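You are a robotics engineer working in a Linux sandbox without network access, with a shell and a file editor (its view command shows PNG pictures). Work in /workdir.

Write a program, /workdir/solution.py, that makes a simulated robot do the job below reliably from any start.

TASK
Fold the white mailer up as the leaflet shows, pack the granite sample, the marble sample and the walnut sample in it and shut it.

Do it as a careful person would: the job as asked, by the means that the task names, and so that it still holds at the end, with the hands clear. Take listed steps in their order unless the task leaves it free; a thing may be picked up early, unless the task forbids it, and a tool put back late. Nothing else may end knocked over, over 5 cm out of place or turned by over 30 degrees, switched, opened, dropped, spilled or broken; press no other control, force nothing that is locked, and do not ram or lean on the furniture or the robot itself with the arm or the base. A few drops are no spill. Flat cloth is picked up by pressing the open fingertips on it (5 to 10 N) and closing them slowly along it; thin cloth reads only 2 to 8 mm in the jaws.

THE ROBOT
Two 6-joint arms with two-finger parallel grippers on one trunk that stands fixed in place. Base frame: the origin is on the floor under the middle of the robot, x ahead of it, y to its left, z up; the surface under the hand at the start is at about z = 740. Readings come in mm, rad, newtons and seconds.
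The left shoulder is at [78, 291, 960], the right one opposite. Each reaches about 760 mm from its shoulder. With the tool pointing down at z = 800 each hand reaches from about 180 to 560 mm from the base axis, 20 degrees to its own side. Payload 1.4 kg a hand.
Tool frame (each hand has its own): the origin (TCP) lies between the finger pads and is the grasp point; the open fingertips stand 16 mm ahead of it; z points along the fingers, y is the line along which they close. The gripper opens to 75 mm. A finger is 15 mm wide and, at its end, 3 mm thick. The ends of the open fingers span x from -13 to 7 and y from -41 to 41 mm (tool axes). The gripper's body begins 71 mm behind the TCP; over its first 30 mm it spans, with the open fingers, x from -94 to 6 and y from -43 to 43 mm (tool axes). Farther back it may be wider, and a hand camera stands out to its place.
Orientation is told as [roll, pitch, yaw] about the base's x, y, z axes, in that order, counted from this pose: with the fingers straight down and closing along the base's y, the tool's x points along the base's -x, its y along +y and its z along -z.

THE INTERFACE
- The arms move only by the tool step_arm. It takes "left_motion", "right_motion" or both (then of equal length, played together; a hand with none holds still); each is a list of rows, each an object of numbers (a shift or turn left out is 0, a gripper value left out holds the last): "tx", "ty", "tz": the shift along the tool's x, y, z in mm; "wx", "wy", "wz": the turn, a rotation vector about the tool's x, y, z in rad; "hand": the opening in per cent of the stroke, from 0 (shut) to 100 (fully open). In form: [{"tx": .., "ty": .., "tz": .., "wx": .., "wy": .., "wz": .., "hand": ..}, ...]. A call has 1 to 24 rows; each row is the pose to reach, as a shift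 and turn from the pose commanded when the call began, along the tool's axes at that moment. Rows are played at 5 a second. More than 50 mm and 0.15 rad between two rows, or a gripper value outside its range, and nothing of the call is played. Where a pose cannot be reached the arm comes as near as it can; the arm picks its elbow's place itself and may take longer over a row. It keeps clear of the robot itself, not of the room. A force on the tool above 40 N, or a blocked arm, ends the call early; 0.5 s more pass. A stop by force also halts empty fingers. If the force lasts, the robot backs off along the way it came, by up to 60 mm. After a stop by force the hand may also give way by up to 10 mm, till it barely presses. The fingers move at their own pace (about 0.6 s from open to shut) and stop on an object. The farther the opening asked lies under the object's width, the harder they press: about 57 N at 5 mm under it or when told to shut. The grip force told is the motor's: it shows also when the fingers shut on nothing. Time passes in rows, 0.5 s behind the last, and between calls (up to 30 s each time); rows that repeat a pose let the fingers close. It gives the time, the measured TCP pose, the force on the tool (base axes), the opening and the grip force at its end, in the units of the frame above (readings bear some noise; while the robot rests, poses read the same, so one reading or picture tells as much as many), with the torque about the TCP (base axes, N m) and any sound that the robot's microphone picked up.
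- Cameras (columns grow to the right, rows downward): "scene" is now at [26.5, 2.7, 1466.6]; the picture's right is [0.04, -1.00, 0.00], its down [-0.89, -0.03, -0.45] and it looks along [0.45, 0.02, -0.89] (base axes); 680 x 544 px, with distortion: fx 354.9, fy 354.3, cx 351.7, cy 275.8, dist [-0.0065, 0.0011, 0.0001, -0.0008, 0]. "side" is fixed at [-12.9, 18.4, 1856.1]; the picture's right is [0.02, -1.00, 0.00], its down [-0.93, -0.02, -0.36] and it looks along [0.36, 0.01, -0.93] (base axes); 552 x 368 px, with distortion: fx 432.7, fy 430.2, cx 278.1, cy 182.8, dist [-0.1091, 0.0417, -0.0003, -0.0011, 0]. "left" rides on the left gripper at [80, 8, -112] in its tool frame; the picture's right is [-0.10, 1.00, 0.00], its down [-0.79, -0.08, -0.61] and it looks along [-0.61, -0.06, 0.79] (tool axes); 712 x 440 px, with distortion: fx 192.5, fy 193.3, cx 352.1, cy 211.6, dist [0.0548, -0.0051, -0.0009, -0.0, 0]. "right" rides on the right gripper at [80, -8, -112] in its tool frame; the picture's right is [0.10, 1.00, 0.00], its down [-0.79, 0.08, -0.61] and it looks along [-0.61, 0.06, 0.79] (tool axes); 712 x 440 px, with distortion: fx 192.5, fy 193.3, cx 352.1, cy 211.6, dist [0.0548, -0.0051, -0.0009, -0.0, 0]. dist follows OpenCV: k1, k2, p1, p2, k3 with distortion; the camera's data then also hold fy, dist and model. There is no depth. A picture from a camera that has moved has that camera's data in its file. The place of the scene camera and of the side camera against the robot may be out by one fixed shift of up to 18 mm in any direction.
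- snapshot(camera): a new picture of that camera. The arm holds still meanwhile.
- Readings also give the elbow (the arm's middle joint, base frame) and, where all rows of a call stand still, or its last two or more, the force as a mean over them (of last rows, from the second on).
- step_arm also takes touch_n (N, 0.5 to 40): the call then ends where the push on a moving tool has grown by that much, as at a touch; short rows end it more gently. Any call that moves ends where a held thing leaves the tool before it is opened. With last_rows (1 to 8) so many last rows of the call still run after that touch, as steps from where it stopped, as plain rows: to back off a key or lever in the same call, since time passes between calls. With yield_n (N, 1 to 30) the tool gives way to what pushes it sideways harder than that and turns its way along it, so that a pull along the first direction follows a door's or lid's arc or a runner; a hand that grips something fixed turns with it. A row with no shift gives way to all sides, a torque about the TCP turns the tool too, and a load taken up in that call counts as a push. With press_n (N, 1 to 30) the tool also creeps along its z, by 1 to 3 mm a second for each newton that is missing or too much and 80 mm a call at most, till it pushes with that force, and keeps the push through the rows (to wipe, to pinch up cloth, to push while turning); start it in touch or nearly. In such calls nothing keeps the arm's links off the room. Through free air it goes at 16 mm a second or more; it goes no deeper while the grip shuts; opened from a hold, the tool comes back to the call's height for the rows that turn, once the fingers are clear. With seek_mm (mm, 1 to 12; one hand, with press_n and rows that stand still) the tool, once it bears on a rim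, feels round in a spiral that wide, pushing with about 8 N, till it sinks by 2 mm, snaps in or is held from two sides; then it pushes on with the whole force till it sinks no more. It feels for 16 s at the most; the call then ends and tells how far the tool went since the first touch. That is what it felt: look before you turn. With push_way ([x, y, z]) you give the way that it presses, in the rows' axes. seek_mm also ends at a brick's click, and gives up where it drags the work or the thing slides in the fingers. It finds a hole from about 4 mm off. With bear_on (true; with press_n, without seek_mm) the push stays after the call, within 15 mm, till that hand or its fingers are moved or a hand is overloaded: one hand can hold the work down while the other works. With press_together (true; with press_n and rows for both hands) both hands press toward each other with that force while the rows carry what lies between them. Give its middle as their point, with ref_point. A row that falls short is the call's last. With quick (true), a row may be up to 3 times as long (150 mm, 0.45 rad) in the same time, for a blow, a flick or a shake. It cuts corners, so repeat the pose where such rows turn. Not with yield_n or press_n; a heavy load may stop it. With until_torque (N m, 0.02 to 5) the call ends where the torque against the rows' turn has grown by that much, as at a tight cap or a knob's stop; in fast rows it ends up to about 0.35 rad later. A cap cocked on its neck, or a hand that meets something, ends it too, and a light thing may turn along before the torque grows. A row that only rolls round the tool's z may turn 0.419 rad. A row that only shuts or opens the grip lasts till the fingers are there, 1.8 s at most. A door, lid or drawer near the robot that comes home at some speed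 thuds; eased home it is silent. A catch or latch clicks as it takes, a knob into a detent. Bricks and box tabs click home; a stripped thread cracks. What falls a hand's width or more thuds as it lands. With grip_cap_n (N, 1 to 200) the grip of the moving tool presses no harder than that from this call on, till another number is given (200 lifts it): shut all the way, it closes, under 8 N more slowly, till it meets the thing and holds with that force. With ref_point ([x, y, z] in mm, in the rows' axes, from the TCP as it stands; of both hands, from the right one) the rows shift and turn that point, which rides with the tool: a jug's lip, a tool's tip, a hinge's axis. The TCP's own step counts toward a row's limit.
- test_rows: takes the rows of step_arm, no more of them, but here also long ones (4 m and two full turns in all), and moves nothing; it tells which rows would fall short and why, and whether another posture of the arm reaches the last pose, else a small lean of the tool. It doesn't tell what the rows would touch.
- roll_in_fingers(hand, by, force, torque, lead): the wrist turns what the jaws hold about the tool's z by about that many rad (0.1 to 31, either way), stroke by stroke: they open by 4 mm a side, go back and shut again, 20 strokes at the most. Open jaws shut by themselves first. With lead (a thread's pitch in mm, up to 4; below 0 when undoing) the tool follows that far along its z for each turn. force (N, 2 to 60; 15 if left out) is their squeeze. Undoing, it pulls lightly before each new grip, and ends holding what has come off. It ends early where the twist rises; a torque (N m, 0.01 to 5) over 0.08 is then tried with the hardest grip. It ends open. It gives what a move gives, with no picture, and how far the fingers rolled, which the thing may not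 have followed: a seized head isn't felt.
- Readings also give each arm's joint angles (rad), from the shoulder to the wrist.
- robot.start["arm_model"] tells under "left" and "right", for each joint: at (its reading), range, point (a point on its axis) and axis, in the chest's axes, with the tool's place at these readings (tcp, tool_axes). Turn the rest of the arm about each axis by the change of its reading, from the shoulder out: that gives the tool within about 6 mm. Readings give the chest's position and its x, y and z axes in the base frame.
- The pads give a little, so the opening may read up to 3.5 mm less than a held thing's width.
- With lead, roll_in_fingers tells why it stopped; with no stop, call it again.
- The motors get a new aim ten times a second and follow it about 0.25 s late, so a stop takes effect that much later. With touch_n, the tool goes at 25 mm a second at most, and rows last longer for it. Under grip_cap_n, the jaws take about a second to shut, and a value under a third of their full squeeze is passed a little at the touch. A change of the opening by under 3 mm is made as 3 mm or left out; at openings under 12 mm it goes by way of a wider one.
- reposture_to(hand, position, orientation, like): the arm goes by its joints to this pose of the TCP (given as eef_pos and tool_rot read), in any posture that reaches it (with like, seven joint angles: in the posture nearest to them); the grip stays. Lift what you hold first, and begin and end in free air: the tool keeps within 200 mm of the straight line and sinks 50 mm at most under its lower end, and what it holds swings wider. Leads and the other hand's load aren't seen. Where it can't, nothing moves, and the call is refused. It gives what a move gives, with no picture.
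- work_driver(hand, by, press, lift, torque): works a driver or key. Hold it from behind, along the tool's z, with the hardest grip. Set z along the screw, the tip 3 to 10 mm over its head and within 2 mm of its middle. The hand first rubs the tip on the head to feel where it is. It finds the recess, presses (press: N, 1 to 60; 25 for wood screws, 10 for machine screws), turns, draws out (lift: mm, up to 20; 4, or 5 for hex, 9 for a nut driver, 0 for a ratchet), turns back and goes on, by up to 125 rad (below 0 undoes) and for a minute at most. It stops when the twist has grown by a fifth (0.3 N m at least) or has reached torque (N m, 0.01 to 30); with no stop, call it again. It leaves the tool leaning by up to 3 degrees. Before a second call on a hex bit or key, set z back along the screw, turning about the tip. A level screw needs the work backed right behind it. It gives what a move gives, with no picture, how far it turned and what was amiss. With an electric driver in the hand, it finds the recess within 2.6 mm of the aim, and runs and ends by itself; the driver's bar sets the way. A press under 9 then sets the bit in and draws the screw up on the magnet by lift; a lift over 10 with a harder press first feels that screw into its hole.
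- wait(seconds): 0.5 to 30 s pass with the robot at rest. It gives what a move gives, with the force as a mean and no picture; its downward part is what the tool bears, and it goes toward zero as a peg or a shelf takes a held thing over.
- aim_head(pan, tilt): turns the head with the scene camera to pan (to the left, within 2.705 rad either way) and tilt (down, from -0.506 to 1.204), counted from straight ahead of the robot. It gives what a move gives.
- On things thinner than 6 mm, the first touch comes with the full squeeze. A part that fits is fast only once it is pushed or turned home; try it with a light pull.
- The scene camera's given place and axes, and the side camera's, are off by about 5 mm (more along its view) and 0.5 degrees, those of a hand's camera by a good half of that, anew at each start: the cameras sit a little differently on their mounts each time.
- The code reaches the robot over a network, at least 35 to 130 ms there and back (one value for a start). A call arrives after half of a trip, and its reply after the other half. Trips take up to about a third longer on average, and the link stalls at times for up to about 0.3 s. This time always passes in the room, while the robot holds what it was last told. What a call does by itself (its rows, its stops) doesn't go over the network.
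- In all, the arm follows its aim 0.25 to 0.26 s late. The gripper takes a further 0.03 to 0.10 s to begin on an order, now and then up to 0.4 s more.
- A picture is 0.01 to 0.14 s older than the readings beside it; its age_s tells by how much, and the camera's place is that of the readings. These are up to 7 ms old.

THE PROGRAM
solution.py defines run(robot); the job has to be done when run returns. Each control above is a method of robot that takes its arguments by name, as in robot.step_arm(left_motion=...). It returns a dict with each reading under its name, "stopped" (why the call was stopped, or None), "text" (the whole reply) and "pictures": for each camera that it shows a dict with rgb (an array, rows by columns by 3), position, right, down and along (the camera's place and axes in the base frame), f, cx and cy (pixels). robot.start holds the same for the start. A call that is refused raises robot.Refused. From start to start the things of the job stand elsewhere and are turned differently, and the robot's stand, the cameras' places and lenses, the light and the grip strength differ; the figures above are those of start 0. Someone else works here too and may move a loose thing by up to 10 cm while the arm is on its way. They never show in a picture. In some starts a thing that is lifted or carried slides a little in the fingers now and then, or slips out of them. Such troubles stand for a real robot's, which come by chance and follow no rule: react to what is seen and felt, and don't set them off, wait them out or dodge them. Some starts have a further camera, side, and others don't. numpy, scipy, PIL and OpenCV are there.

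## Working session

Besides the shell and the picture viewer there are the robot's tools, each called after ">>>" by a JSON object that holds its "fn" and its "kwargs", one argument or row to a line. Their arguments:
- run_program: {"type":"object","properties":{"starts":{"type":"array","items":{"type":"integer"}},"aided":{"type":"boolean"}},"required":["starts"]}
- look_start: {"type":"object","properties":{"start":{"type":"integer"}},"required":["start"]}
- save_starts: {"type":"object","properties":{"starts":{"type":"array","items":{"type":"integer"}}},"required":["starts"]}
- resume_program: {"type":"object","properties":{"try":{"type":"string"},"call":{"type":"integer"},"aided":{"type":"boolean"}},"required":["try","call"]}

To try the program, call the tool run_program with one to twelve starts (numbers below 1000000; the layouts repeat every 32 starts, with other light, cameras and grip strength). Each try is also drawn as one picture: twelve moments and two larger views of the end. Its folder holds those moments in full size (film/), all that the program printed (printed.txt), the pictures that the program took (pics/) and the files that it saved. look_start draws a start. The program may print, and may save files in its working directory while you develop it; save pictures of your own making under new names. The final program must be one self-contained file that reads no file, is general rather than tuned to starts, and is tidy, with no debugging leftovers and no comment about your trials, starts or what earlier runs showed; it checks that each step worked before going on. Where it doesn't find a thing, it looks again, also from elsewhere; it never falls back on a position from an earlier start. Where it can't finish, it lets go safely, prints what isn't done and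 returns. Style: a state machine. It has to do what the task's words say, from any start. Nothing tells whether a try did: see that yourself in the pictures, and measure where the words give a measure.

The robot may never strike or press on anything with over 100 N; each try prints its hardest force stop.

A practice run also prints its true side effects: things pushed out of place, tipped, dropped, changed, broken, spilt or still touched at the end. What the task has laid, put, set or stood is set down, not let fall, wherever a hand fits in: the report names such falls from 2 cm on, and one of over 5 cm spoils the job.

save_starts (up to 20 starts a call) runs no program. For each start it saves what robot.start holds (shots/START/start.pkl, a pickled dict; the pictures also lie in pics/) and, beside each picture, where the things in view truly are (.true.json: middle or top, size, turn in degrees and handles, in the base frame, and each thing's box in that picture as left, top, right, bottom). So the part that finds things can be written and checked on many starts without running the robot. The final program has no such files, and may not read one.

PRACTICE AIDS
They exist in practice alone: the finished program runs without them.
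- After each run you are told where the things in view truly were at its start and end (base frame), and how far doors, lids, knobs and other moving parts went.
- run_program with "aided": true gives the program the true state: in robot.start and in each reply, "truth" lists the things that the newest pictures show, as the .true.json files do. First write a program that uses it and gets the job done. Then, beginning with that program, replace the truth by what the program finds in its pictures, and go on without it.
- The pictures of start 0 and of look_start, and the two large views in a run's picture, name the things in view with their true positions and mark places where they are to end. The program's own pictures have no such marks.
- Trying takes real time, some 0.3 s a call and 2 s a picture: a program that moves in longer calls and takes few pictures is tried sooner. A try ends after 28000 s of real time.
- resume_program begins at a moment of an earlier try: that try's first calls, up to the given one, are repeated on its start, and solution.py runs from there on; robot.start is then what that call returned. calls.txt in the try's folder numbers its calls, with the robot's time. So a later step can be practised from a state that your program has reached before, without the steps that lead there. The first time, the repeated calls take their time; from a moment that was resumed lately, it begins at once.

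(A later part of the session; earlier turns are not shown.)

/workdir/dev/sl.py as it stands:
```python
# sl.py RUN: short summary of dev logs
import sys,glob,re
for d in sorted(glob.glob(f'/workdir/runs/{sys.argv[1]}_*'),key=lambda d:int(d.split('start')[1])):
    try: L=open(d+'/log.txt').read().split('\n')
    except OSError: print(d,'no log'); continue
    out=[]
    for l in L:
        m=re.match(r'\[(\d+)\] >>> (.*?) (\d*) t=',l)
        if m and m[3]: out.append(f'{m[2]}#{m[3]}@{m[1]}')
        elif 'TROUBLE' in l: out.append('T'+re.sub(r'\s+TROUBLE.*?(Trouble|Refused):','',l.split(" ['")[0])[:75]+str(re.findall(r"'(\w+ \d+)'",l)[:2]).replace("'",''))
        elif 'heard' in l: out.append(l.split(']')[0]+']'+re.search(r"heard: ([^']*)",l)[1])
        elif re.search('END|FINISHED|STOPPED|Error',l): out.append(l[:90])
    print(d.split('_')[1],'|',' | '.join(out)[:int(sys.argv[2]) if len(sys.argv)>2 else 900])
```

>>> {"fn": "run_program", "kwargs": {
  "starts": [101,107,109,113,105,106,102,100,98,104],
  "aided": true
}}

```text
start 101: the program ran to its end; ended at 1111 s after 714 calls; force stops 1, the hardest at 40 N; side effects: none; picture: runs/093_start101/film.png
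truly, at the start (base frame, mm): white mailer middle [419.0, -163.0, 741.0], turned -22.0 degrees; granite sample middle [514.0, 308.0, 749.0], turned -160.0 degrees; white mailer inside top [420.0, -160.0, 743.0], turned -22.0 degrees; marble sample middle [412.0, 296.0, 749.0], turned 75.0 degrees; walnut sample middle [399.0, -427.0, 749.0], turned -93.0 degrees; white mailer front wall middle [384.0, -249.0, 741.0], turned to 0.0 degrees (shut 90.0, open 0.0); white mailer left outer wall middle [289.0, -111.0, 741.0], turned to 0.0 degrees (shut 90.0, open 0.0); white mailer left front ear middle [261.0, -198.0, 741.0], turned to -0.0 degrees (shut 90.0, open 0.0); white mailer left wall top middle [257.0, -97.0, 741.0], turned to 0.0 degrees (shut 90.0, open 0.0); white mailer back wall middle [454.0, -77.0, 741.0], turned to -0.0 degrees (shut 90.0, open 0.0); white mailer left back ear middle [330.0, -28.0, 741.0], turned to 0.0 degrees (shut 90.0, open 0.0); white mailer left inner wall middle [225.0, -85.0, 741.0], turned to 0.0 degrees (shut 90.0, open 0.0); white mailer left lid wing middle [377.0, 54.0, 741.0], turned to 0.0 degrees (shut 90.0, open 0.0); white mailer right front ear middle [507.0, -298.0, 741.0], turned to -0.0 degrees (shut 90.0, open 0.0); white mailer right outer wall middle [548.0, -216.0, 741.0], turned to 0.0 degrees (shut 90.0, open 0.0); white mailer lid middle [488.0, 8.0, 741.0], turned to -0.0 degrees (shut 90.0, open 0.0)
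truly, at the end (base frame, mm): white mailer middle [384.0, -10.0, 741.0], turned -89.0 degrees; granite sample middle [387.0, 42.0, 752.0], turned -91.0 degrees; white mailer inside top [388.0, -10.0, 743.0], turned -89.0 degrees; marble sample middle [385.0, -10.0, 752.0], turned 91.0 degrees; walnut sample middle [468.0, -359.0, 749.0], turned -90.0 degrees; white mailer left wall top middle [383.0, 95.0, 804.0], turned to 92.8 degrees (shut 90.0, open 0.0); white mailer left lid wing middle [446.0, 111.0, 865.0], turned to 0.0 degrees (shut 90.0, open 0.0); white mailer right wall top middle [385.0, -115.0, 804.0], turned to 92.9 degrees (shut 90.0, open 0.0); white mailer left front ear middle [348.0, 95.0, 772.0], turned to 89.5 degrees (shut 90.0, open 0.0); white mailer left outer wall middle [383.0, 99.0, 773.0], turned to 89.6 degrees (shut 90.0, open 0.0); white mailer right lid wing middle [452.0, -129.0, 865.0], turned to -7.5 degrees (shut 90.0, open 0.0); white mailer left inner wall middle [383.0, 91.0, 773.0], turned to 86.6 degrees (shut 90.0, open 0.0); white mailer right outer wall middle [385.0, -119.0, 773.0], turned to 89.6 degrees (shut 90.0, open 0.0); white mailer right inner wall middle [385.0, -111.0, 773.0], turned to 86.4 degrees (shut 90.0, open 0.0); white mailer left back ear middle [417.0, 96.0, 772.0], turned to 89.5 degrees (shut 90.0, open 0.0); white mailer right back ear middle [420.0, -115.0, 772.0], turned to 89.5 degrees (shut 90.0, open 0.0)
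truly, parts that move: white mailer front wall turns from 90 (shut) to 0 (open) degrees: 0 at the start, 0 to 160.2 on the way, 89.4 at the end; white mailer left outer wall turns from 90 (shut) to 0 (open) degrees: 0 at the start, -0.1 to 90.5 on the way, 89.6 at the end; white mailer left front ear turns from 90 (shut) to 0 (open) degrees: -0 at the start, -75.6 to 157.1 on the way, 89.5 at the end; white mailer left wall top turns from 90 (shut) to 0 (open) degrees: 0 at the start, 0 to 99.2 on the way, 92.8 at the end; white mailer back wall turns from 90 (shut) to 0 (open) degrees: -0 at the start, -0 to 153.4 on the way, 89.3 at the end; white mailer left back ear turns from 90 (shut) to 0 (open) degrees: 0 at the start, -48.9 to 160.6 on the way, 89.5 at the end; white mailer left inner wall turns from 90 (shut) to 0 (open) degrees: 0 at the start, -1.2 to 109.3 on the way, 86.6 at the end; white mailer left lid wing turns from 90 (shut) to 0 (open) degrees: 0 at the start, 0 to 0.1 on the way, 0 at the end
pack walnut: the walnut sample is not where it was
pack walnut: the walnut sample is not where it was
pack walnut: the walnut sample is not where it was
pack walnut: the walnut sample is not where it was
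pack walnut: the walnut sample is not where it was
end find samples {'find samples': 11, 'bring mailer': 1, 'pack walnut': 4}

start 107: the program ran to its end; ended at 1167 s after 641 calls; force stops 0; side effects: none; picture: runs/093_start107/film.png
truly, at the start (base frame, mm): white mailer middle [365.0, -86.0, 741.0], turned -127.0 degrees; granite sample middle [447.0, 230.0, 749.0], turned 75.0 degrees; white mailer inside top [368.0, -88.0, 743.0], turned -127.0 degrees; marble sample middle [284.0, 285.0, 749.0], turned 163.0 degrees; walnut sample middle [288.0, -410.0, 749.0], turned -149.0 degrees; white mailer right outer wall middle [281.0, -197.0, 741.0], turned to 0.0 degrees (shut 90.0, open 0.0); white mailer right front ear middle [212.0, -136.0, 741.0], turned to -0.0 degrees (shut 90.0, open 0.0); white mailer front wall middle [291.0, -29.0, 741.0], turned to 0.0 degrees (shut 90.0, open 0.0); white mailer right wall top middle [259.0, -225.0, 741.0], turned to 0.0 degrees (shut 90.0, open 0.0); white mailer right back ear middle [358.0, -247.0, 741.0], turned to 0.0 degrees (shut 90.0, open 0.0); white mailer back wall middle [439.0, -142.0, 741.0], turned to -0.0 degrees (shut 90.0, open 0.0); white mailer right inner wall middle [239.0, -252.0, 741.0], turned to 0.0 degrees (shut 90.0, open 0.0); white mailer left front ear middle [372.0, 75.0, 741.0], turned to -0.0 degrees (shut 90.0, open 0.0); white mailer left outer wall middle [450.0, 26.0, 741.0], turned to 0.0 degrees (shut 90.0, open 0.0); white mailer right lid wing middle [440.0, -294.0, 741.0], turned to 0.0 degrees (shut 90.0, open 0.0); white mailer lid middle [512.0, -197.0, 741.0], turned to -0.0 degrees (shut 90.0, open 0.0)
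truly, at the end (base frame, mm): white mailer middle [384.0, -30.0, 741.0], turned -91.0 degrees; granite sample middle [388.0, 23.0, 752.0], turned 89.0 degrees; white mailer inside top [388.0, -31.0, 743.0], turned -91.0 degrees; marble sample middle [388.0, -27.0, 752.0], turned 90.0 degrees; walnut sample middle [388.0, -80.0, 752.0], turned -91.0 degrees; white mailer right wall top middle [382.0, -136.0, 805.0], turned to 86.8 degrees (shut 90.0, open 0.0); white mailer left wall top middle [386.0, 75.0, 804.0], turned to 94.9 degrees (shut 90.0, open 0.0); white mailer right outer wall middle [382.0, -139.0, 773.0], turned to 89.6 degrees (shut 90.0, open 0.0); white mailer left outer wall middle [387.0, 78.0, 773.0], turned to 89.6 degrees (shut 90.0, open 0.0); white mailer left back ear middle [420.0, 74.0, 771.0], turned to 89.6 degrees (shut 90.0, open 0.0); white mailer right inner wall middle [383.0, -132.0, 774.0], turned to 92.6 degrees (shut 90.0, open 0.0); white mailer left inner wall middle [386.0, 71.0, 773.0], turned to 85.5 degrees (shut 90.0, open 0.0); white mailer right lid wing middle [383.0, -126.0, 779.0], turned to 92.4 degrees (shut 90.0, open 0.0); white mailer left lid wing middle [387.0, 65.0, 779.0], turned to 94.3 degrees (shut 90.0, open 0.0); white mailer left front ear middle [352.0, 75.0, 772.0], turned to 89.5 degrees (shut 90.0, open 0.0); white mailer right front ear middle [348.0, -135.0, 772.0], turned to 89.5 degrees (shut 90.0, open 0.0)
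truly, parts that move: white mailer right outer wall turns from 90 (shut) to 0 (open) degrees: 0 at the start, 0 to 90.5 on the way, 89.6 at the end; white mailer right front ear turns from 90 (shut) to 0 (open) degrees: -0 at the start, -72.4 to 157.7 on the way, 89.5 at the end; white mailer front wall turns from 90 (shut) to 0 (open) degrees: 0 at the start, 0 to 159.2 on the way, 89.2 at the end; white mailer right wall top turns from 90 (shut) to 0 (open) degrees: 0 at the start, 0 to 99.3 on the way, 86.8 at the end; white mailer right back ear turns from 90 (shut) to 0 (open) degrees: 0 at the start, -48.1 to 158 on the way, 89.5 at the end; white mailer back wall turns from 90 (shut) to 0 (open) degrees: -0 at the start, -0 to 153.1 on the way, 91.1 at the end; white mailer right inner wall turns from 90 (shut) to 0 (open) degrees: 0 at the start, -1.2 to 109 on the way, 92.6 at the end; white mailer left front ear turns from 90 (shut) to 0 (open) degrees: -0 at the start, -72.4 to 157.9 on the way, 89.5 at the end
end None {'clear bench': 1}

start 109: the program ran to its end; ended at 1187 s after 641 calls; force stops 0; side effects: none; picture: runs/093_start109/film.png
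truly, at the start (base frame, mm): white mailer middle [489.0, -65.0, 741.0], turned 21.0 degrees; granite sample middle [431.0, 466.0, 749.0], turned -141.0 degrees; white mailer inside top [487.0, -62.0, 743.0], turned 21.0 degrees; marble sample middle [555.0, 349.0, 749.0], turned -99.0 degrees; walnut sample middle [565.0, -255.0, 749.0], turned -162.0 degrees; white mailer left lid wing middle [310.0, 66.0, 741.0], turned to 0.0 degrees (shut 90.0, open 0.0); white mailer tuck flap middle [392.0, 189.0, 741.0], turned to -0.0 degrees (shut 90.0, open 0.0); white mailer lid middle [423.0, 107.0, 741.0], turned to -0.0 degrees (shut 90.0, open 0.0); white mailer left back ear middle [332.0, -26.0, 741.0], turned to 0.0 degrees (shut 90.0, open 0.0); white mailer back wall middle [456.0, 22.0, 741.0], turned to -0.0 degrees (shut 90.0, open 0.0); white mailer left front ear middle [397.0, -198.0, 741.0], turned to -0.0 degrees (shut 90.0, open 0.0); white mailer right lid wing middle [536.0, 151.0, 741.0], turned to 0.0 degrees (shut 90.0, open 0.0); white mailer left inner wall middle [293.0, -139.0, 741.0], turned to 0.0 degrees (shut 90.0, open 0.0); white mailer left wall top middle [325.0, -127.0, 741.0], turned to 0.0 degrees (shut 90.0, open 0.0); white mailer left outer wall middle [358.0, -115.0, 741.0], turned to 0.0 degrees (shut 90.0, open 0.0); white mailer right back ear middle [580.0, 67.0, 741.0], turned to 0.0 degrees (shut 90.0, open 0.0)
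truly, at the end (base frame, mm): white mailer middle [387.0, -11.0, 741.0], turned -89.0 degrees; granite sample middle [385.0, 43.0, 752.0], turned -90.0 degrees; white mailer inside top [391.0, -11.0, 743.0], turned -89.0 degrees; marble sample middle [389.0, -8.0, 752.0], turned -90.0 degrees; walnut sample middle [387.0, -60.0, 752.0], turned -90.0 degrees; white mailer left wall top middle [385.0, 94.0, 804.0], turned to 93.0 degrees (shut 90.0, open 0.0); white mailer right wall top middle [389.0, -116.0, 805.0], turned to 90.1 degrees (shut 90.0, open 0.0); white mailer left outer wall middle [385.0, 98.0, 773.0], turned to 89.6 degrees (shut 90.0, open 0.0); white mailer right outer wall middle [389.0, -119.0, 773.0], turned to 89.6 degrees (shut 90.0, open 0.0); white mailer left back ear middle [419.0, 95.0, 771.0], turned to 89.6 degrees (shut 90.0, open 0.0); white mailer left inner wall middle [386.0, 91.0, 773.0], turned to 86.4 degrees (shut 90.0, open 0.0); white mailer left lid wing middle [386.0, 85.0, 779.0], turned to 93.8 degrees (shut 90.0, open 0.0); white mailer right inner wall middle [389.0, -112.0, 773.0], turned to 89.3 degrees (shut 90.0, open 0.0); white mailer right back ear middle [422.0, -115.0, 771.0], turned to 89.6 degrees (shut 90.0, open 0.0); white mailer right lid wing middle [389.0, -106.0, 779.0], turned to 93.9 degrees (shut 90.0, open 0.0); white mailer left front ear middle [351.0, 94.0, 772.0], turned to 89.7 degrees (shut 90.0, open 0.0)
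truly, parts that move: white mailer left lid wing turns from 90 (shut) to 0 (open) degrees: 0 at the start, 0 to 158.5 on the way, 93.8 at the end; white mailer tuck flap turns from 90 (shut) to 0 (open) degrees: -0 at the start, -0.2 to 111.6 on the way, 88.1 at the end; white mailer lid turns from 90 (shut) to 0 (open) degrees: -0 at the start, -22.7 to 91.5 on the way, 91.5 at the end; white mailer left back ear turns from 90 (shut) to 0 (open) degrees: 0 at the start, -52.5 to 159.2 on the way, 89.6 at the end; white mailer back wall turns from 90 (shut) to 0 (open) degrees: -0 at the start, -0 to 154.4 on the way, 90.7 at the end; white mailer left front ear turns from 90 (shut) to 0 (open) degrees: -0 at the start, -69.6 to 158.3 on the way, 89.7 at the end; white mailer right lid wing turns from 90 (shut) to 0 (open) degrees: 0 at the start, -33.9 to 158.8 on the way, 93.9 at the end; white mailer left inner wall turns from 90 (shut) to 0 (open) degrees: 0 at the start, 0 to 108.6 on the way, 86.4 at the end
end None {'place mailer': 1}

start 113: the program ran to its end; ended at 1242 s after 647 calls; force stops 0; side effects: none; picture: runs/093_start113/film.png
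truly, at the start (base frame, mm): white mailer middle [480.0, -118.0, 741.0], turned -108.0 degrees; granite sample middle [357.0, 155.0, 749.0], turned 115.0 degrees; white mailer inside top [483.0, -119.0, 743.0], turned -108.0 degrees; marble sample middle [491.0, 263.0, 749.0], turned -4.0 degrees; walnut sample middle [480.0, -427.0, 749.0], turned -82.0 degrees; white mailer right front ear middle [352.0, -216.0, 741.0], turned to -0.0 degrees (shut 90.0, open 0.0); white mailer right outer wall middle [437.0, -251.0, 741.0], turned to 0.0 degrees (shut 90.0, open 0.0); white mailer right wall top middle [427.0, -284.0, 741.0], turned to 0.0 degrees (shut 90.0, open 0.0); white mailer front wall middle [391.0, -89.0, 741.0], turned to 0.0 degrees (shut 90.0, open 0.0); white mailer right inner wall middle [416.0, -317.0, 741.0], turned to 0.0 degrees (shut 90.0, open 0.0); white mailer right back ear middle [527.0, -272.0, 741.0], turned to 0.0 degrees (shut 90.0, open 0.0); white mailer back wall middle [568.0, -146.0, 741.0], turned to -0.0 degrees (shut 90.0, open 0.0); white mailer left front ear middle [432.0, 36.0, 741.0], turned to -0.0 degrees (shut 90.0, open 0.0); white mailer left outer wall middle [522.0, 16.0, 741.0], turned to 0.0 degrees (shut 90.0, open 0.0); white mailer right lid wing middle [620.0, -289.0, 741.0], turned to 0.0 degrees (shut 90.0, open 0.0); white mailer lid middle [655.0, -173.0, 741.0], turned to -0.0 degrees (shut 90.0, open 0.0)
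truly, at the end (base frame, mm): white mailer middle [377.0, -16.0, 741.0], turned -92.0 degrees; granite sample middle [382.0, 38.0, 752.0], turned 88.0 degrees; white mailer inside top [381.0, -16.0, 743.0], turned -92.0 degrees; marble sample middle [382.0, -10.0, 752.0], turned 85.0 degrees; walnut sample middle [375.0, -62.0, 752.0], turned -91.0 degrees; white mailer right wall top middle [374.0, -121.0, 804.0], turned to 91.8 degrees (shut 90.0, open 0.0); white mailer left wall top middle [380.0, 90.0, 804.0], turned to 92.5 degrees (shut 90.0, open 0.0); white mailer right outer wall middle [374.0, -124.0, 773.0], turned to 89.6 degrees (shut 90.0, open 0.0); white mailer left outer wall middle [380.0, 93.0, 773.0], turned to 89.6 degrees (shut 90.0, open 0.0); white mailer right inner wall middle [374.0, -117.0, 773.0], turned to 87.5 degrees (shut 90.0, open 0.0); white mailer left back ear middle [414.0, 89.0, 771.0], turned to 89.6 degrees (shut 90.0, open 0.0); white mailer right lid wing middle [375.0, -111.0, 779.0], turned to 94.9 degrees (shut 90.0, open 0.0); white mailer left inner wall middle [380.0, 86.0, 773.0], turned to 86.8 degrees (shut 90.0, open 0.0); white mailer left lid wing middle [380.0, 79.0, 779.0], turned to 95.0 degrees (shut 90.0, open 0.0); white mailer left front ear middle [346.0, 90.0, 772.0], turned to 89.5 degrees (shut 90.0, open 0.0); white mailer right front ear middle [340.0, -120.0, 772.0], turned to 89.5 degrees (shut 90.0, open 0.0)
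truly, parts that move: white mailer right front ear turns from 90 (shut) to 0 (open) degrees: -0 at the start, -73.8 to 158.4 on the way, 89.5 at the end; white mailer right outer wall turns from 90 (shut) to 0 (open) degrees: 0 at the start, 0 to 90.5 on the way, 89.6 at the end; white mailer right wall top turns from 90 (shut) to 0 (open) degrees: 0 at the start, 0 to 99.2 on the way, 91.8 at the end; white mailer front wall turns from 90 (shut) to 0 (open) degrees: 0 at the start, 0 to 159.6 on the way, 89.4 at the end; white mailer right inner wall turns from 90 (shut) to 0 (open) degrees: 0 at the start, 0 to 108.9 on the way, 87.5 at the end; white mailer right back ear turns from 90 (shut) to 0 (open) degrees: 0 at the start, -49.9 to 158.4 on the way, 89.5 at the end; white mailer back wall turns from 90 (shut) to 0 (open) degrees: -0 at the start, -0 to 153.6 on the way, 90.8 at the end; white mailer left front ear turns from 90 (shut) to 0 (open) degrees: -0 at the start, -73.8 to 157.7 on the way, 89.5 at the end
end None {'clear bench': 1, 'bring mailer': 1}

start 105: the program ran to its end; ended at 1243 s after 677 calls; force stops 0; side effects: none; picture: runs/093_start105/film.png
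truly, at the start (base frame, mm): white mailer middle [471.0, -16.0, 741.0], turned -133.0 degrees; granite sample middle [417.0, 221.0, 749.0], turned 30.0 degrees; white mailer inside top [474.0, -19.0, 743.0], turned -133.0 degrees; marble sample middle [554.0, 263.0, 749.0], turned -104.0 degrees; walnut sample middle [708.0, -349.0, 749.0], turned 85.0 degrees; white mailer right front ear middle [314.0, -51.0, 741.0], turned to -0.0 degrees (shut 90.0, open 0.0); white mailer right wall top middle [353.0, -145.0, 741.0], turned to 0.0 degrees (shut 90.0, open 0.0); white mailer right inner wall middle [330.0, -170.0, 741.0], turned to 0.0 degrees (shut 90.0, open 0.0); white mailer right outer wall middle [376.0, -119.0, 741.0], turned to 0.0 degrees (shut 90.0, open 0.0); white mailer right back ear middle [449.0, -175.0, 741.0], turned to 0.0 degrees (shut 90.0, open 0.0); white mailer front wall middle [403.0, 47.0, 741.0], turned to 0.0 degrees (shut 90.0, open 0.0); white mailer back wall middle [540.0, -79.0, 741.0], turned to -0.0 degrees (shut 90.0, open 0.0); white mailer right lid wing middle [526.0, -230.0, 741.0], turned to 0.0 degrees (shut 90.0, open 0.0); white mailer lid middle [607.0, -141.0, 741.0], turned to -0.0 degrees (shut 90.0, open 0.0); white mailer left front ear middle [493.0, 144.0, 741.0], turned to -0.0 degrees (shut 90.0, open 0.0); white mailer left outer wall middle [566.0, 87.0, 741.0], turned to 0.0 degrees (shut 90.0, open 0.0)
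truly, at the end (base frame, mm): white mailer middle [374.0, -18.0, 741.0], turned -91.0 degrees; granite sample middle [374.0, 35.0, 752.0], turned 87.0 degrees; white mailer inside top [378.0, -18.0, 743.0], turned -91.0 degrees; marble sample middle [379.0, -16.0, 752.0], turned -90.0 degrees; walnut sample middle [374.0, -70.0, 752.0], turned 90.0 degrees; white mailer right wall top middle [373.0, -124.0, 804.0], turned to 92.8 degrees (shut 90.0, open 0.0); white mailer left wall top middle [376.0, 87.0, 805.0], turned to 88.4 degrees (shut 90.0, open 0.0); white mailer right outer wall middle [373.0, -127.0, 773.0], turned to 89.6 degrees (shut 90.0, open 0.0); white mailer right back ear middle [406.0, -124.0, 771.0], turned to 89.6 degrees (shut 90.0, open 0.0); white mailer right inner wall middle [373.0, -120.0, 773.0], turned to 86.5 degrees (shut 90.0, open 0.0); white mailer left outer wall middle [376.0, 90.0, 773.0], turned to 89.6 degrees (shut 90.0, open 0.0); white mailer right lid wing middle [374.0, -114.0, 779.0], turned to 93.0 degrees (shut 90.0, open 0.0); white mailer left back ear middle [409.0, 86.0, 771.0], turned to 89.6 degrees (shut 90.0, open 0.0); white mailer right front ear middle [338.0, -123.0, 772.0], turned to 89.5 degrees (shut 90.0, open 0.0); white mailer left inner wall middle [375.0, 83.0, 774.0], turned to 91.0 degrees (shut 90.0, open 0.0); white mailer left lid wing middle [376.0, 76.0, 779.0], turned to 95.4 degrees (shut 90.0, open 0.0)
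truly, parts that move: white mailer right front ear turns from 90 (shut) to 0 (open) degrees: -0 at the start, -76.7 to 158.1 on the way, 89.5 at the end; white mailer right wall top turns from 90 (shut) to 0 (open) degrees: 0 at the start, 0 to 99.1 on the way, 92.8 at the end; white mailer right inner wall turns from 90 (shut) to 0 (open) degrees: 0 at the start, 0 to 110 on the way, 86.5 at the end; white mailer right outer wall turns from 90 (shut) to 0 (open) degrees: 0 at the start, 0 to 90.3 on the way, 89.6 at the end; white mailer right back ear turns from 90 (shut) to 0 (open) degrees: 0 at the start, -49.1 to 157.2 on the way, 89.6 at the end; white mailer front wall turns from 90 (shut) to 0 (open) degrees: 0 at the start, 0 to 160.5 on the way, 89.4 at the end; white mailer back wall turns from 90 (shut) to 0 (open) degrees: -0 at the start, -0 to 153.5 on the way, 90.7 at the end; white mailer right lid wing turns from 90 (shut) to 0 (open) degrees: 0 at the start, -32.5 to 157.3 on the way, 93 at the end
pack marble: a move ended early: stopped in row 4 (left hand): the held thing left the tool; the commanded pose is now the measured one
end None {'find samples': 1, 'clear bench': 1, 'bring mailer': 1, 'pack marble': 1}

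start 106: the program ran to its end; ended at 1213 s after 666 calls; force stops 0; side effects: none; picture: runs/093_start106/film.png
truly, at the start (base frame, mm): white mailer middle [283.0, 25.0, 741.0], turned -80.0 degrees; granite sample middle [222.0, 404.0, 749.0], turned -110.0 degrees; white mailer inside top [287.0, 26.0, 743.0], turned -80.0 degrees; marble sample middle [409.0, 321.0, 749.0], turned -87.0 degrees; walnut sample middle [479.0, -182.0, 749.0], turned -68.0 degrees; white mailer right outer wall middle [307.0, -113.0, 741.0], turned to 0.0 degrees (shut 90.0, open 0.0); white mailer right front ear middle [216.0, -121.0, 741.0], turned to -0.0 degrees (shut 90.0, open 0.0); white mailer right wall top middle [313.0, -147.0, 741.0], turned to 0.0 degrees (shut 90.0, open 0.0); white mailer front wall middle [192.0, 9.0, 741.0], turned to 0.0 degrees (shut 90.0, open 0.0); white mailer right back ear middle [396.0, -90.0, 741.0], turned to 0.0 degrees (shut 90.0, open 0.0); white mailer right inner wall middle [319.0, -181.0, 741.0], turned to 0.0 degrees (shut 90.0, open 0.0); white mailer back wall middle [375.0, 41.0, 741.0], turned to -0.0 degrees (shut 90.0, open 0.0); white mailer left inner wall middle [248.0, 231.0, 741.0], turned to 0.0 degrees (shut 90.0, open 0.0); white mailer left back ear middle [351.0, 171.0, 741.0], turned to 0.0 degrees (shut 90.0, open 0.0); white mailer left wall top middle [254.0, 197.0, 741.0], turned to 0.0 degrees (shut 90.0, open 0.0); white mailer left lid wing middle [446.0, 175.0, 741.0], turned to 0.0 degrees (shut 90.0, open 0.0)
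truly, at the end (base frame, mm): white mailer middle [388.0, -10.0, 741.0], turned -85.0 degrees; granite sample middle [387.0, 44.0, 752.0], turned -84.0 degrees; marble sample middle [394.0, -4.0, 752.0], turned -89.0 degrees; walnut sample middle [395.0, -57.0, 752.0], turned -83.0 degrees; white mailer right wall top middle [398.0, -115.0, 805.0], turned to 88.6 degrees (shut 90.0, open 0.0); white mailer left wall top middle [378.0, 95.0, 804.0], turned to 93.9 degrees (shut 90.0, open 0.0); white mailer right outer wall middle [398.0, -118.0, 773.0], turned to 89.6 degrees (shut 90.0, open 0.0); white mailer left outer wall middle [378.0, 98.0, 773.0], turned to 89.6 degrees (shut 90.0, open 0.0); white mailer left back ear middle [412.0, 98.0, 771.0], turned to 89.6 degrees (shut 90.0, open 0.0); white mailer right inner wall middle [397.0, -111.0, 774.0], turned to 90.7 degrees (shut 90.0, open 0.0); white mailer right front ear middle [363.0, -118.0, 772.0], turned to 89.5 degrees (shut 90.0, open 0.0); white mailer left inner wall middle [379.0, 91.0, 773.0], turned to 85.4 degrees (shut 90.0, open 0.0); white mailer right lid wing middle [397.0, -104.0, 779.0], turned to 95.9 degrees (shut 90.0, open 0.0); white mailer left lid wing middle [380.0, 84.0, 779.0], turned to 96.1 degrees (shut 90.0, open 0.0); white mailer left front ear middle [344.0, 91.0, 772.0], turned to 89.7 degrees (shut 90.0, open 0.0); white mailer lid middle [389.0, -10.0, 802.0], turned to 91.5 degrees (shut 90.0, open 0.0)
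truly, parts that move: white mailer right outer wall turns from 90 (shut) to 0 (open) degrees: 0 at the start, 0 to 90.4 on the way, 89.6 at the end; white mailer right front ear turns from 90 (shut) to 0 (open) degrees: -0 at the start, -74 to 156.7 on the way, 89.5 at the end; white mailer right wall top turns from 90 (shut) to 0 (open) degrees: 0 at the start, 0 to 99.3 on the way, 88.6 at the end; white mailer front wall turns from 90 (shut) to 0 (open) degrees: 0 at the start, 0 to 159.7 on the way, 89.4 at the end; white mailer right back ear turns from 90 (shut) to 0 (open) degrees: 0 at the start, -44.3 to 157.9 on the way, 89.5 at the end; white mailer right inner wall turns from 90 (shut) to 0 (open) degrees: 0 at the start, 0 to 109.3 on the way, 90.7 at the end; white mailer back wall turns from 90 (shut) to 0 (open) degrees: -0 at the start, -0 to 152.2 on the way, 90.7 at the end; white mailer left inner wall turns from 90 (shut) to 0 (open) degrees: 0 at the start, -1.4 to 109.4 on the way, 85.4 at the end
end None {'pack granite': 1, 'shut lid': 1}

start 102: the program ran to its end; ended at 1260 s after 689 calls; force stops 1, the hardest at 40 N; side effects: none; picture: runs/093_start102/film.png
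truly, at the start (base frame, mm): white mailer middle [453.0, -138.0, 741.0], turned 2.0 degrees; granite sample middle [389.0, 235.0, 749.0], turned -35.0 degrees; white mailer inside top [452.0, -134.0, 743.0], turned 2.0 degrees; marble sample middle [637.0, 264.0, 749.0], turned 43.0 degrees; walnut sample middle [572.0, -373.0, 749.0], turned -27.0 degrees; white mailer left front ear middle [324.0, -235.0, 741.0], turned to -0.0 degrees (shut 90.0, open 0.0); white mailer left lid wing middle [324.0, 42.0, 741.0], turned to 0.0 degrees (shut 90.0, open 0.0); white mailer left outer wall middle [313.0, -144.0, 741.0], turned to -0.0 degrees (shut 90.0, open 0.0); white mailer left wall top middle [278.0, -145.0, 741.0], turned to -0.0 degrees (shut 90.0, open 0.0); white mailer left inner wall middle [244.0, -147.0, 741.0], turned to -0.0 degrees (shut 90.0, open 0.0); white mailer front wall middle [457.0, -231.0, 741.0], turned to 0.0 degrees (shut 90.0, open 0.0); white mailer tuck flap middle [441.0, 134.0, 741.0], turned to -0.0 degrees (shut 90.0, open 0.0); white mailer lid middle [445.0, 46.0, 741.0], turned to -0.0 degrees (shut 90.0, open 0.0); white mailer left back ear middle [316.0, -52.0, 741.0], turned to 0.0 degrees (shut 90.0, open 0.0); white mailer back wall middle [449.0, -45.0, 741.0], turned to -0.0 degrees (shut 90.0, open 0.0); white mailer right lid wing middle [565.0, 53.0, 741.0], turned to 0.0 degrees (shut 90.0, open 0.0)
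truly, at the end (base frame, mm): white mailer middle [377.0, -11.0, 741.0], turned -90.0 degrees; granite sample middle [380.0, 37.0, 752.0], turned -90.0 degrees; white mailer inside top [381.0, -11.0, 743.0], turned -90.0 degrees; marble sample middle [379.0, -11.0, 752.0], turned 90.0 degrees; walnut sample middle [377.0, -65.0, 752.0], turned -89.0 degrees; white mailer right wall top middle [378.0, -116.0, 805.0], turned to 89.9 degrees (shut 90.0, open 0.0); white mailer left wall top middle [376.0, 94.0, 804.0], turned to 92.3 degrees (shut 90.0, open 0.0); white mailer right outer wall middle [378.0, -120.0, 773.0], turned to 89.6 degrees (shut 90.0, open 0.0); white mailer left outer wall middle [376.0, 97.0, 773.0], turned to 89.6 degrees (shut 90.0, open 0.0); white mailer right back ear middle [411.0, -116.0, 771.0], turned to 89.6 degrees (shut 90.0, open 0.0); white mailer right inner wall middle [378.0, -113.0, 774.0], turned to 89.5 degrees (shut 90.0, open 0.0); white mailer left back ear middle [410.0, 94.0, 771.0], turned to 89.6 degrees (shut 90.0, open 0.0); white mailer right lid wing middle [378.0, -107.0, 779.0], turned to 94.0 degrees (shut 90.0, open 0.0); white mailer left inner wall middle [376.0, 90.0, 773.0], turned to 87.1 degrees (shut 90.0, open 0.0); white mailer right front ear middle [343.0, -117.0, 772.0], turned to 89.5 degrees (shut 90.0, open 0.0); white mailer left lid wing middle [377.0, 84.0, 779.0], turned to 95.2 degrees (shut 90.0, open 0.0)
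truly, parts that move: white mailer left front ear turns from 90 (shut) to 0 (open) degrees: -0 at the start, -75.2 to 157.4 on the way, 89.7 at the end; white mailer left lid wing turns from 90 (shut) to 0 (open) degrees: 0 at the start, 0 to 162.1 on the way, 95.2 at the end; white mailer left outer wall turns from 90 (shut) to 0 (open) degrees: -0 at the start, -0 to 90.5 on the way, 89.6 at the end; white mailer left wall top turns from 90 (shut) to 0 (open) degrees: -0 at the start, -0.2 to 98.5 on the way, 92.3 at the end; white mailer left inner wall turns from 90 (shut) to 0 (open) degrees: -0 at the start, -0.1 to 110.2 on the way, 87.1 at the end; white mailer front wall turns from 90 (shut) to 0 (open) degrees: 0 at the start, 0 to 160.1 on the way, 89.3 at the end; white mailer tuck flap turns from 90 (shut) to 0 (open) degrees: -0 at the start, -0.4 to 118.6 on the way, 88.5 at the end; white mailer lid turns from 90 (shut) to 0 (open) degrees: -0 at the start, -22.6 to 91.1 on the way, 91.1 at the end
end None {'place mailer': 2, 'pack marble': 1}

start 100: the program ran to its end; ended at 1181 s after 641 calls; force stops 1, the hardest at 40 N; side effects: none; picture: runs/093_start100/film.png
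truly, at the start (base frame, mm): white mailer middle [405.0, -99.0, 741.0], turned -75.0 degrees; granite sample middle [289.0, 268.0, 749.0], turned 132.0 degrees; white mailer inside top [409.0, -98.0, 743.0], turned -75.0 degrees; marble sample middle [259.0, 404.0, 749.0], turned -34.0 degrees; walnut sample middle [197.0, -192.0, 749.0], turned 3.0 degrees; white mailer left inner wall middle [352.0, 104.0, 741.0], turned to 0.0 degrees (shut 90.0, open 0.0); white mailer left wall top middle [361.0, 71.0, 741.0], turned to 0.0 degrees (shut 90.0, open 0.0); white mailer left outer wall middle [370.0, 37.0, 741.0], turned to 0.0 degrees (shut 90.0, open 0.0); white mailer left back ear middle [460.0, 52.0, 741.0], turned to 0.0 degrees (shut 90.0, open 0.0); white mailer left front ear middle [283.0, 6.0, 741.0], turned to -0.0 degrees (shut 90.0, open 0.0); white mailer front wall middle [315.0, -122.0, 741.0], turned to 0.0 degrees (shut 90.0, open 0.0); white mailer left lid wing middle [554.0, 64.0, 741.0], turned to 0.0 degrees (shut 90.0, open 0.0); white mailer right front ear middle [349.0, -250.0, 741.0], turned to -0.0 degrees (shut 90.0, open 0.0); white mailer right outer wall middle [440.0, -234.0, 741.0], turned to 0.0 degrees (shut 90.0, open 0.0); white mailer back wall middle [495.0, -75.0, 741.0], turned to -0.0 degrees (shut 90.0, open 0.0); white mailer right wall top middle [449.0, -268.0, 741.0], turned to 0.0 degrees (shut 90.0, open 0.0)
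truly, at the end (base frame, mm): white mailer middle [370.0, -52.0, 741.0], turned -89.0 degrees; white mailer inside top [374.0, -52.0, 743.0], turned -89.0 degrees; marble sample middle [377.0, -50.0, 752.0], turned -90.0 degrees; walnut sample middle [373.0, -103.0, 752.0], turned -89.0 degrees; white mailer right wall top middle [372.0, -157.0, 805.0], turned to 89.5 degrees (shut 90.0, open 0.0); white mailer right outer wall middle [372.0, -160.0, 773.0], turned to 89.6 degrees (shut 90.0, open 0.0); white mailer left wall top middle [368.0, 53.0, 804.0], turned to 92.7 degrees (shut 90.0, open 0.0); white mailer right back ear middle [405.0, -156.0, 771.0], turned to 89.6 degrees (shut 90.0, open 0.0); white mailer right inner wall middle [372.0, -153.0, 774.0], turned to 89.9 degrees (shut 90.0, open 0.0); white mailer right lid wing middle [372.0, -147.0, 779.0], turned to 93.8 degrees (shut 90.0, open 0.0); white mailer right front ear middle [337.0, -158.0, 772.0], turned to 89.5 degrees (shut 90.0, open 0.0); white mailer left outer wall middle [368.0, 57.0, 773.0], turned to 89.6 degrees (shut 90.0, open 0.0); white mailer left back ear middle [402.0, 54.0, 771.0], turned to 89.6 degrees (shut 90.0, open 0.0); white mailer left inner wall middle [368.0, 49.0, 773.0], turned to 86.6 degrees (shut 90.0, open 0.0); white mailer left lid wing middle [369.0, 43.0, 779.0], turned to 94.6 degrees (shut 90.0, open 0.0); white mailer left front ear middle [334.0, 53.0, 772.0], turned to 89.5 degrees (shut 90.0, open 0.0)
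truly, parts that move: white mailer left inner wall turns from 90 (shut) to 0 (open) degrees: 0 at the start, 0 to 109.4 on the way, 86.6 at the end; white mailer left wall top turns from 90 (shut) to 0 (open) degrees: 0 at the start, 0 to 99.1 on the way, 92.7 at the end; white mailer left outer wall turns from 90 (shut) to 0 (open) degrees: 0 at the start, -0.1 to 90.5 on the way, 89.6 at the end; white mailer left back ear turns from 90 (shut) to 0 (open) degrees: 0 at the start, -50.6 to 160.4 on the way, 89.6 at the end; white mailer left front ear turns from 90 (shut) to 0 (open) degrees: -0 at the start, -72.7 to 157.3 on the way, 89.5 at the end; white mailer front wall turns from 90 (shut) to 0 (open) degrees: 0 at the start, 0 to 159.3 on the way, 89.4 at the end; white mailer left lid wing turns from 90 (shut) to 0 (open) degrees: 0 at the start, 0 to 159.8 on the way, 94.6 at the end; white mailer right front ear turns from 90 (shut) to 0 (open) degrees: -0 at the start, -72.7 to 158.2 on the way, 89.5 at the end
end None {'pack marble': 1, 'pack walnut': 1}

start 98: the program ran to its end; ended at 1177 s after 660 calls; force stops 0; side effects: none; picture: runs/093_start98/film.png
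truly, at the start (base frame, mm): white mailer middle [405.0, 173.0, 741.0], turned -116.0 degrees; granite sample middle [275.0, 417.0, 749.0], turned -57.0 degrees; white mailer inside top [409.0, 171.0, 743.0], turned -116.0 degrees; marble sample middle [572.0, 421.0, 749.0], turned -2.0 degrees; walnut sample middle [374.0, -319.0, 749.0], turned -135.0 degrees; white mailer right inner wall middle [314.0, -15.0, 741.0], turned to 0.0 degrees (shut 90.0, open 0.0); white mailer right wall top middle [329.0, 16.0, 741.0], turned to 0.0 degrees (shut 90.0, open 0.0); white mailer right outer wall middle [344.0, 47.0, 741.0], turned to 0.0 degrees (shut 90.0, open 0.0); white mailer right front ear middle [265.0, 94.0, 741.0], turned to -0.0 degrees (shut 90.0, open 0.0); white mailer right back ear middle [430.0, 14.0, 741.0], turned to 0.0 degrees (shut 90.0, open 0.0); white mailer left front ear middle [381.0, 332.0, 741.0], turned to -0.0 degrees (shut 90.0, open 0.0); white mailer front wall middle [322.0, 214.0, 741.0], turned to 0.0 degrees (shut 90.0, open 0.0); white mailer left outer wall middle [466.0, 299.0, 741.0], turned to 0.0 degrees (shut 90.0, open 0.0); white mailer left wall top middle [482.0, 330.0, 741.0], turned to 0.0 degrees (shut 90.0, open 0.0); white mailer right lid wing middle [519.0, -16.0, 741.0], turned to 0.0 degrees (shut 90.0, open 0.0); white mailer left inner wall middle [497.0, 361.0, 741.0], turned to 0.0 degrees (shut 90.0, open 0.0)
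truly, at the end (base frame, mm): white mailer middle [392.0, -12.0, 741.0], turned -87.0 degrees; granite sample middle [388.0, 39.0, 752.0], turned -87.0 degrees; marble sample middle [398.0, -12.0, 752.0], turned -88.0 degrees; walnut sample middle [398.0, -64.0, 752.0], turned -85.0 degrees; white mailer right wall top middle [398.0, -117.0, 804.0], turned to 91.6 degrees (shut 90.0, open 0.0); white mailer left wall top middle [385.0, 93.0, 804.0], turned to 94.8 degrees (shut 90.0, open 0.0); white mailer right outer wall middle [398.0, -120.0, 773.0], turned to 89.6 degrees (shut 90.0, open 0.0); white mailer left outer wall middle [385.0, 96.0, 773.0], turned to 89.6 degrees (shut 90.0, open 0.0); white mailer left back ear middle [419.0, 95.0, 771.0], turned to 89.6 degrees (shut 90.0, open 0.0); white mailer right inner wall middle [398.0, -113.0, 773.0], turned to 87.8 degrees (shut 90.0, open 0.0); white mailer left inner wall middle [385.0, 90.0, 773.0], turned to 85.4 degrees (shut 90.0, open 0.0); white mailer right front ear middle [363.0, -119.0, 772.0], turned to 89.5 degrees (shut 90.0, open 0.0); white mailer right lid wing middle [398.0, -107.0, 779.0], turned to 94.0 degrees (shut 90.0, open 0.0); white mailer left lid wing middle [386.0, 83.0, 779.0], turned to 95.8 degrees (shut 90.0, open 0.0); white mailer left front ear middle [351.0, 91.0, 772.0], turned to 89.5 degrees (shut 90.0, open 0.0); white mailer lid middle [392.0, -12.0, 802.0], turned to 91.1 degrees (shut 90.0, open 0.0)
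truly, parts that move: white mailer right inner wall turns from 90 (shut) to 0 (open) degrees: 0 at the start, -1.4 to 109.1 on the way, 87.8 at the end; white mailer right wall top turns from 90 (shut) to 0 (open) degrees: 0 at the start, 0 to 99.3 on the way, 91.6 at the end; white mailer right outer wall turns from 90 (shut) to 0 (open) degrees: 0 at the start, 0 to 90.4 on the way, 89.6 at the end; white mailer right front ear turns from 90 (shut) to 0 (open) degrees: -0 at the start, -73.6 to 158.1 on the way, 89.5 at the end; white mailer right back ear turns from 90 (shut) to 0 (open) degrees: 0 at the start, -45.6 to 156.7 on the way, 89.5 at the end; white mailer left front ear turns from 90 (shut) to 0 (open) degrees: -0 at the start, -73.6 to 157.3 on the way, 89.5 at the end; white mailer front wall turns from 90 (shut) to 0 (open) degrees: 0 at the start, 0 to 159.6 on the way, 89.2 at the end; white mailer left outer wall turns from 90 (shut) to 0 (open) degrees: 0 at the start, -0.1 to 90.5 on the way, 89.6 at the end
end None {'find samples': 1, 'pack granite': 1}

start 104: the program ran to its end; ended at 1207 s after 653 calls; force stops 0; side effects: none; picture: runs/093_start104/film.png
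truly, at the start (base frame, mm): white mailer middle [452.0, -105.0, 741.0], turned -110.0 degrees; granite sample middle [453.0, 349.0, 749.0], turned -163.0 degrees; white mailer inside top [456.0, -106.0, 743.0], turned -110.0 degrees; marble sample middle [572.0, 286.0, 749.0], turned -86.0 degrees; walnut sample middle [573.0, -395.0, 749.0], turned -64.0 degrees; white mailer right inner wall middle [380.0, -301.0, 741.0], turned to 0.0 degrees (shut 90.0, open 0.0); white mailer right wall top middle [391.0, -269.0, 741.0], turned to 0.0 degrees (shut 90.0, open 0.0); white mailer right outer wall middle [404.0, -236.0, 741.0], turned to 0.0 degrees (shut 90.0, open 0.0); white mailer right back ear middle [492.0, -261.0, 741.0], turned to 0.0 degrees (shut 90.0, open 0.0); white mailer right front ear middle [320.0, -197.0, 741.0], turned to -0.0 degrees (shut 90.0, open 0.0); white mailer right lid wing middle [584.0, -282.0, 741.0], turned to 0.0 degrees (shut 90.0, open 0.0)
truly, at the end (base frame, mm): white mailer middle [380.0, -6.0, 741.0], turned -88.0 degrees; granite sample middle [383.0, 43.0, 752.0], turned -91.0 degrees; white mailer inside top [384.0, -6.0, 743.0], turned -88.0 degrees; marble sample middle [385.0, -5.0, 752.0], turned -90.0 degrees; walnut sample middle [388.0, -57.0, 752.0], turned -89.0 degrees; white mailer right wall top middle [382.0, -111.0, 804.0], turned to 92.8 degrees (shut 90.0, open 0.0); white mailer left wall top middle [377.0, 99.0, 804.0], turned to 92.9 degrees (shut 90.0, open 0.0); white mailer right outer wall middle [383.0, -115.0, 773.0], turned to 89.6 degrees (shut 90.0, open 0.0); white mailer left outer wall middle [377.0, 102.0, 773.0], turned to 89.6 degrees (shut 90.0, open 0.0); white mailer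 right back ear middle [416.0, -110.0, 771.0], turned to 89.6 degrees (shut 90.0, open 0.0); white mailer right inner wall middle [382.0, -108.0, 773.0], turned to 86.5 degrees (shut 90.0, open 0.0); white mailer left back ear middle [410.0, 100.0, 771.0], turned to 89.6 degrees (shut 90.0, open 0.0); white mailer right lid wing middle [383.0, -101.0, 779.0], turned to 96.5 degrees (shut 90.0, open 0.0); white mailer right front ear middle [348.0, -112.0, 772.0], turned to 89.5 degrees (shut 90.0, open 0.0); white mailer left inner wall middle [377.0, 95.0, 773.0], turned to 86.5 degrees (shut 90.0, open 0.0); white mailer left lid wing middle [378.0, 88.0, 779.0], turned to 96.7 degrees (shut 90.0, open 0.0)
truly, parts that move: white mailer right inner wall turns from 90 (shut) to 0 (open) degrees: 0 at the start, 0 to 109.4 on the way, 86.5 at the end; white mailer right wall top turns from 90 (shut) to 0 (open) degrees: 0 at the start, 0 to 99.2 on the way, 92.8 at the end; white mailer right outer wall turns from 90 (shut) to 0 (open) degrees: 0 at the start, 0 to 90.5 on the way, 89.6 at the end; white mailer right back ear turns from 90 (shut) to 0 (open) degrees: 0 at the start, -47.3 to 159.3 on the way, 89.6 at the end; white mailer right front ear turns from 90 (shut) to 0 (open) degrees: -0 at the start, -77.7 to 157.5 on the way, 89.5 at the end; white mailer right lid wing turns from 90 (shut) to 0 (open) degrees: 0 at the start, -39 to 163.1 on the way, 96.5 at the end; white mailer front wall turns from 90 (shut) to 0 (open) degrees: 0 at the start, 0 to 160.9 on the way, 89.4 at the end; white mailer left front ear turns from 90 (shut) to 0 (open) degrees: -0 at the start, -77.7 to 156.9 on the way, 89.6 at the end
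pack marble: the marble sample is not where it was
end None {'find samples': 1, 'bring mailer': 1, 'pack marble': 2}
```

```bash
cd /workdir/dev; python3 sl.py 093 700; for d in ../runs/093_*; do echo "$(basename $d): $(grep -A6 '>>> square walls  t' $d/log.txt | grep -m1 '  = ' | grep -oE ' (front|back)=[-0-9/]+' | tr -d '\n') $(grep -E " mv:" $d/log.txt | python3 -c "
import sys,re
for i,l in enumerate(sys.stdin):
    if i in(1,3): print('|',*[k+'='+v for k,v in re.findall(r'(\w+)=(-?[\d.]+)',l) if k in (('lt','lw','front','back') if i<2 else ('rt','front','back'))],end=' ')")"; done
```

```text
start98 | [368]click, click | [440]click, click | find samples#1@474 | pack granite#1@482 | [660] FINISHED t=1177 real=1325
start100 | [357]click, click | [428]click, click | pack marble#1@484 | pack walnut#1@527 | [641] FINISHED t=1181 real=1323
start101 | bring mailer#1@77 | [368]click, click | [443]click, click | T[508] the walnut sample is not where it was[pack_sample 1921, approach 1861] | find samples#1@524 | pack walnut#1@532 | T[534] the walnut sample is not where it was[pack_sample 1921, approach 1861] | find samples#2@550 | pack walnut#2@558 | T[562] the walnut sample is not where it was[pack_sample 1921, approach 1861] | find samples#3@578 | pack walnut#3@586 | T[588] the walnut sample is not where it was[pack_sample 1921, approach 1861] | find samples#4@604 | pack walnut#4@612 | T[614] the walnut sample is not where it was[pack_sample 1921, approach 1861] | find samples#5@630 | find samples#6@642 | find samples#7@654 | find samples#
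start102 | place mailer#1@96 | place mailer#2@198 | [410]click, click | [483]click, click | pack marble#1@544 | [689] FINISHED t=1260 real=1411
start104 | bring mailer#1@145 | [346]click, click | [416]click, click | T[458] the marble sample is not where it was[pack_sample 1921, approach 1861] | find samples#1@475 | pack marble#1@483 | pack marble#2@503 | [653] FINISHED t=1206 real=1497
start105 | clear bench#1@61 | bring mailer#1@183 | [384]click, click | [454]click, click | T[507] a move ended early: stopped in row 4 (left hand): the held thing left[pack_sample 1931, move 300] | find samples#1@523 | pack marble#1@531 | [677] FINISHED t=1243 real=1385
start106 | [362]click, click | [436]click, click | pack granite#1@467 | shut lid#1@643 | [666] FINISHED t=1213 real=1387
start107 | clear bench#1@61 | [384]click, click | [454]click, click | [641] FINISHED t=1167 real=1358
start109 | place mailer#1@99 | [397]click, click | [466]click, click | [641] FINISHED t=1187 real=1369
start113 | clear bench#1@61 | bring mailer#1@185 | [391]click, click | [457]click, click | [647] FINISHED t=1242 real=1460
093_start100:  front=88/81 back=89/80 | lt=99.0 front=87.3 back=89.8 lw=0.1 | rt=98.8 front=88.2 back=88.0 
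093_start101:  front=88/82 back=89/79 | lt=99.2 front=88.2 back=89.6 lw=0.0 | rt=98.3 front=88.3 
093_start102:  front=87/82 back=88/80 | lt=98.3 front=87.1 back=89.4 lw=0.7 | rt=98.3 front=88.2 
093_start104:  front=88/83 back=89/80 | lt=98.2 front=88.5 back=89.5 lw=0.1 | rt=99.2 front=88.4 
093_start105:  front=87/82 back=90/80 | lt=90.3 front=87.6 back=89.5 lw=-0.0 | rt=98.4 front=88.3 
093_start106:  front=88/83 back=89/79 | lt=99.1 front=87.8 back=89.5 lw=0.1 | rt=89.6 front=88.2 
093_start107:  front=89/82 back=89/80 | lt=98.3 front=88.6 back=89.3 lw=0.0 | rt=99.3 front=88.3 
093_start109:  front=88/82 back=89/79 | lt=98.4 front=88.0 back=89.9 lw=0.0 | rt=98.2 front=88.2 
093_start113:  front=87/81 back=90/80 | lt=98.3 front=86.7 back=89.9 lw=0.0 | rt=99.2 front=88.2 
093_start98:  front=88/82 back=89/79 | lt=99.3 front=88.3 back=89.2 lw=0.0 | rt=99.3 front=88.2 
```

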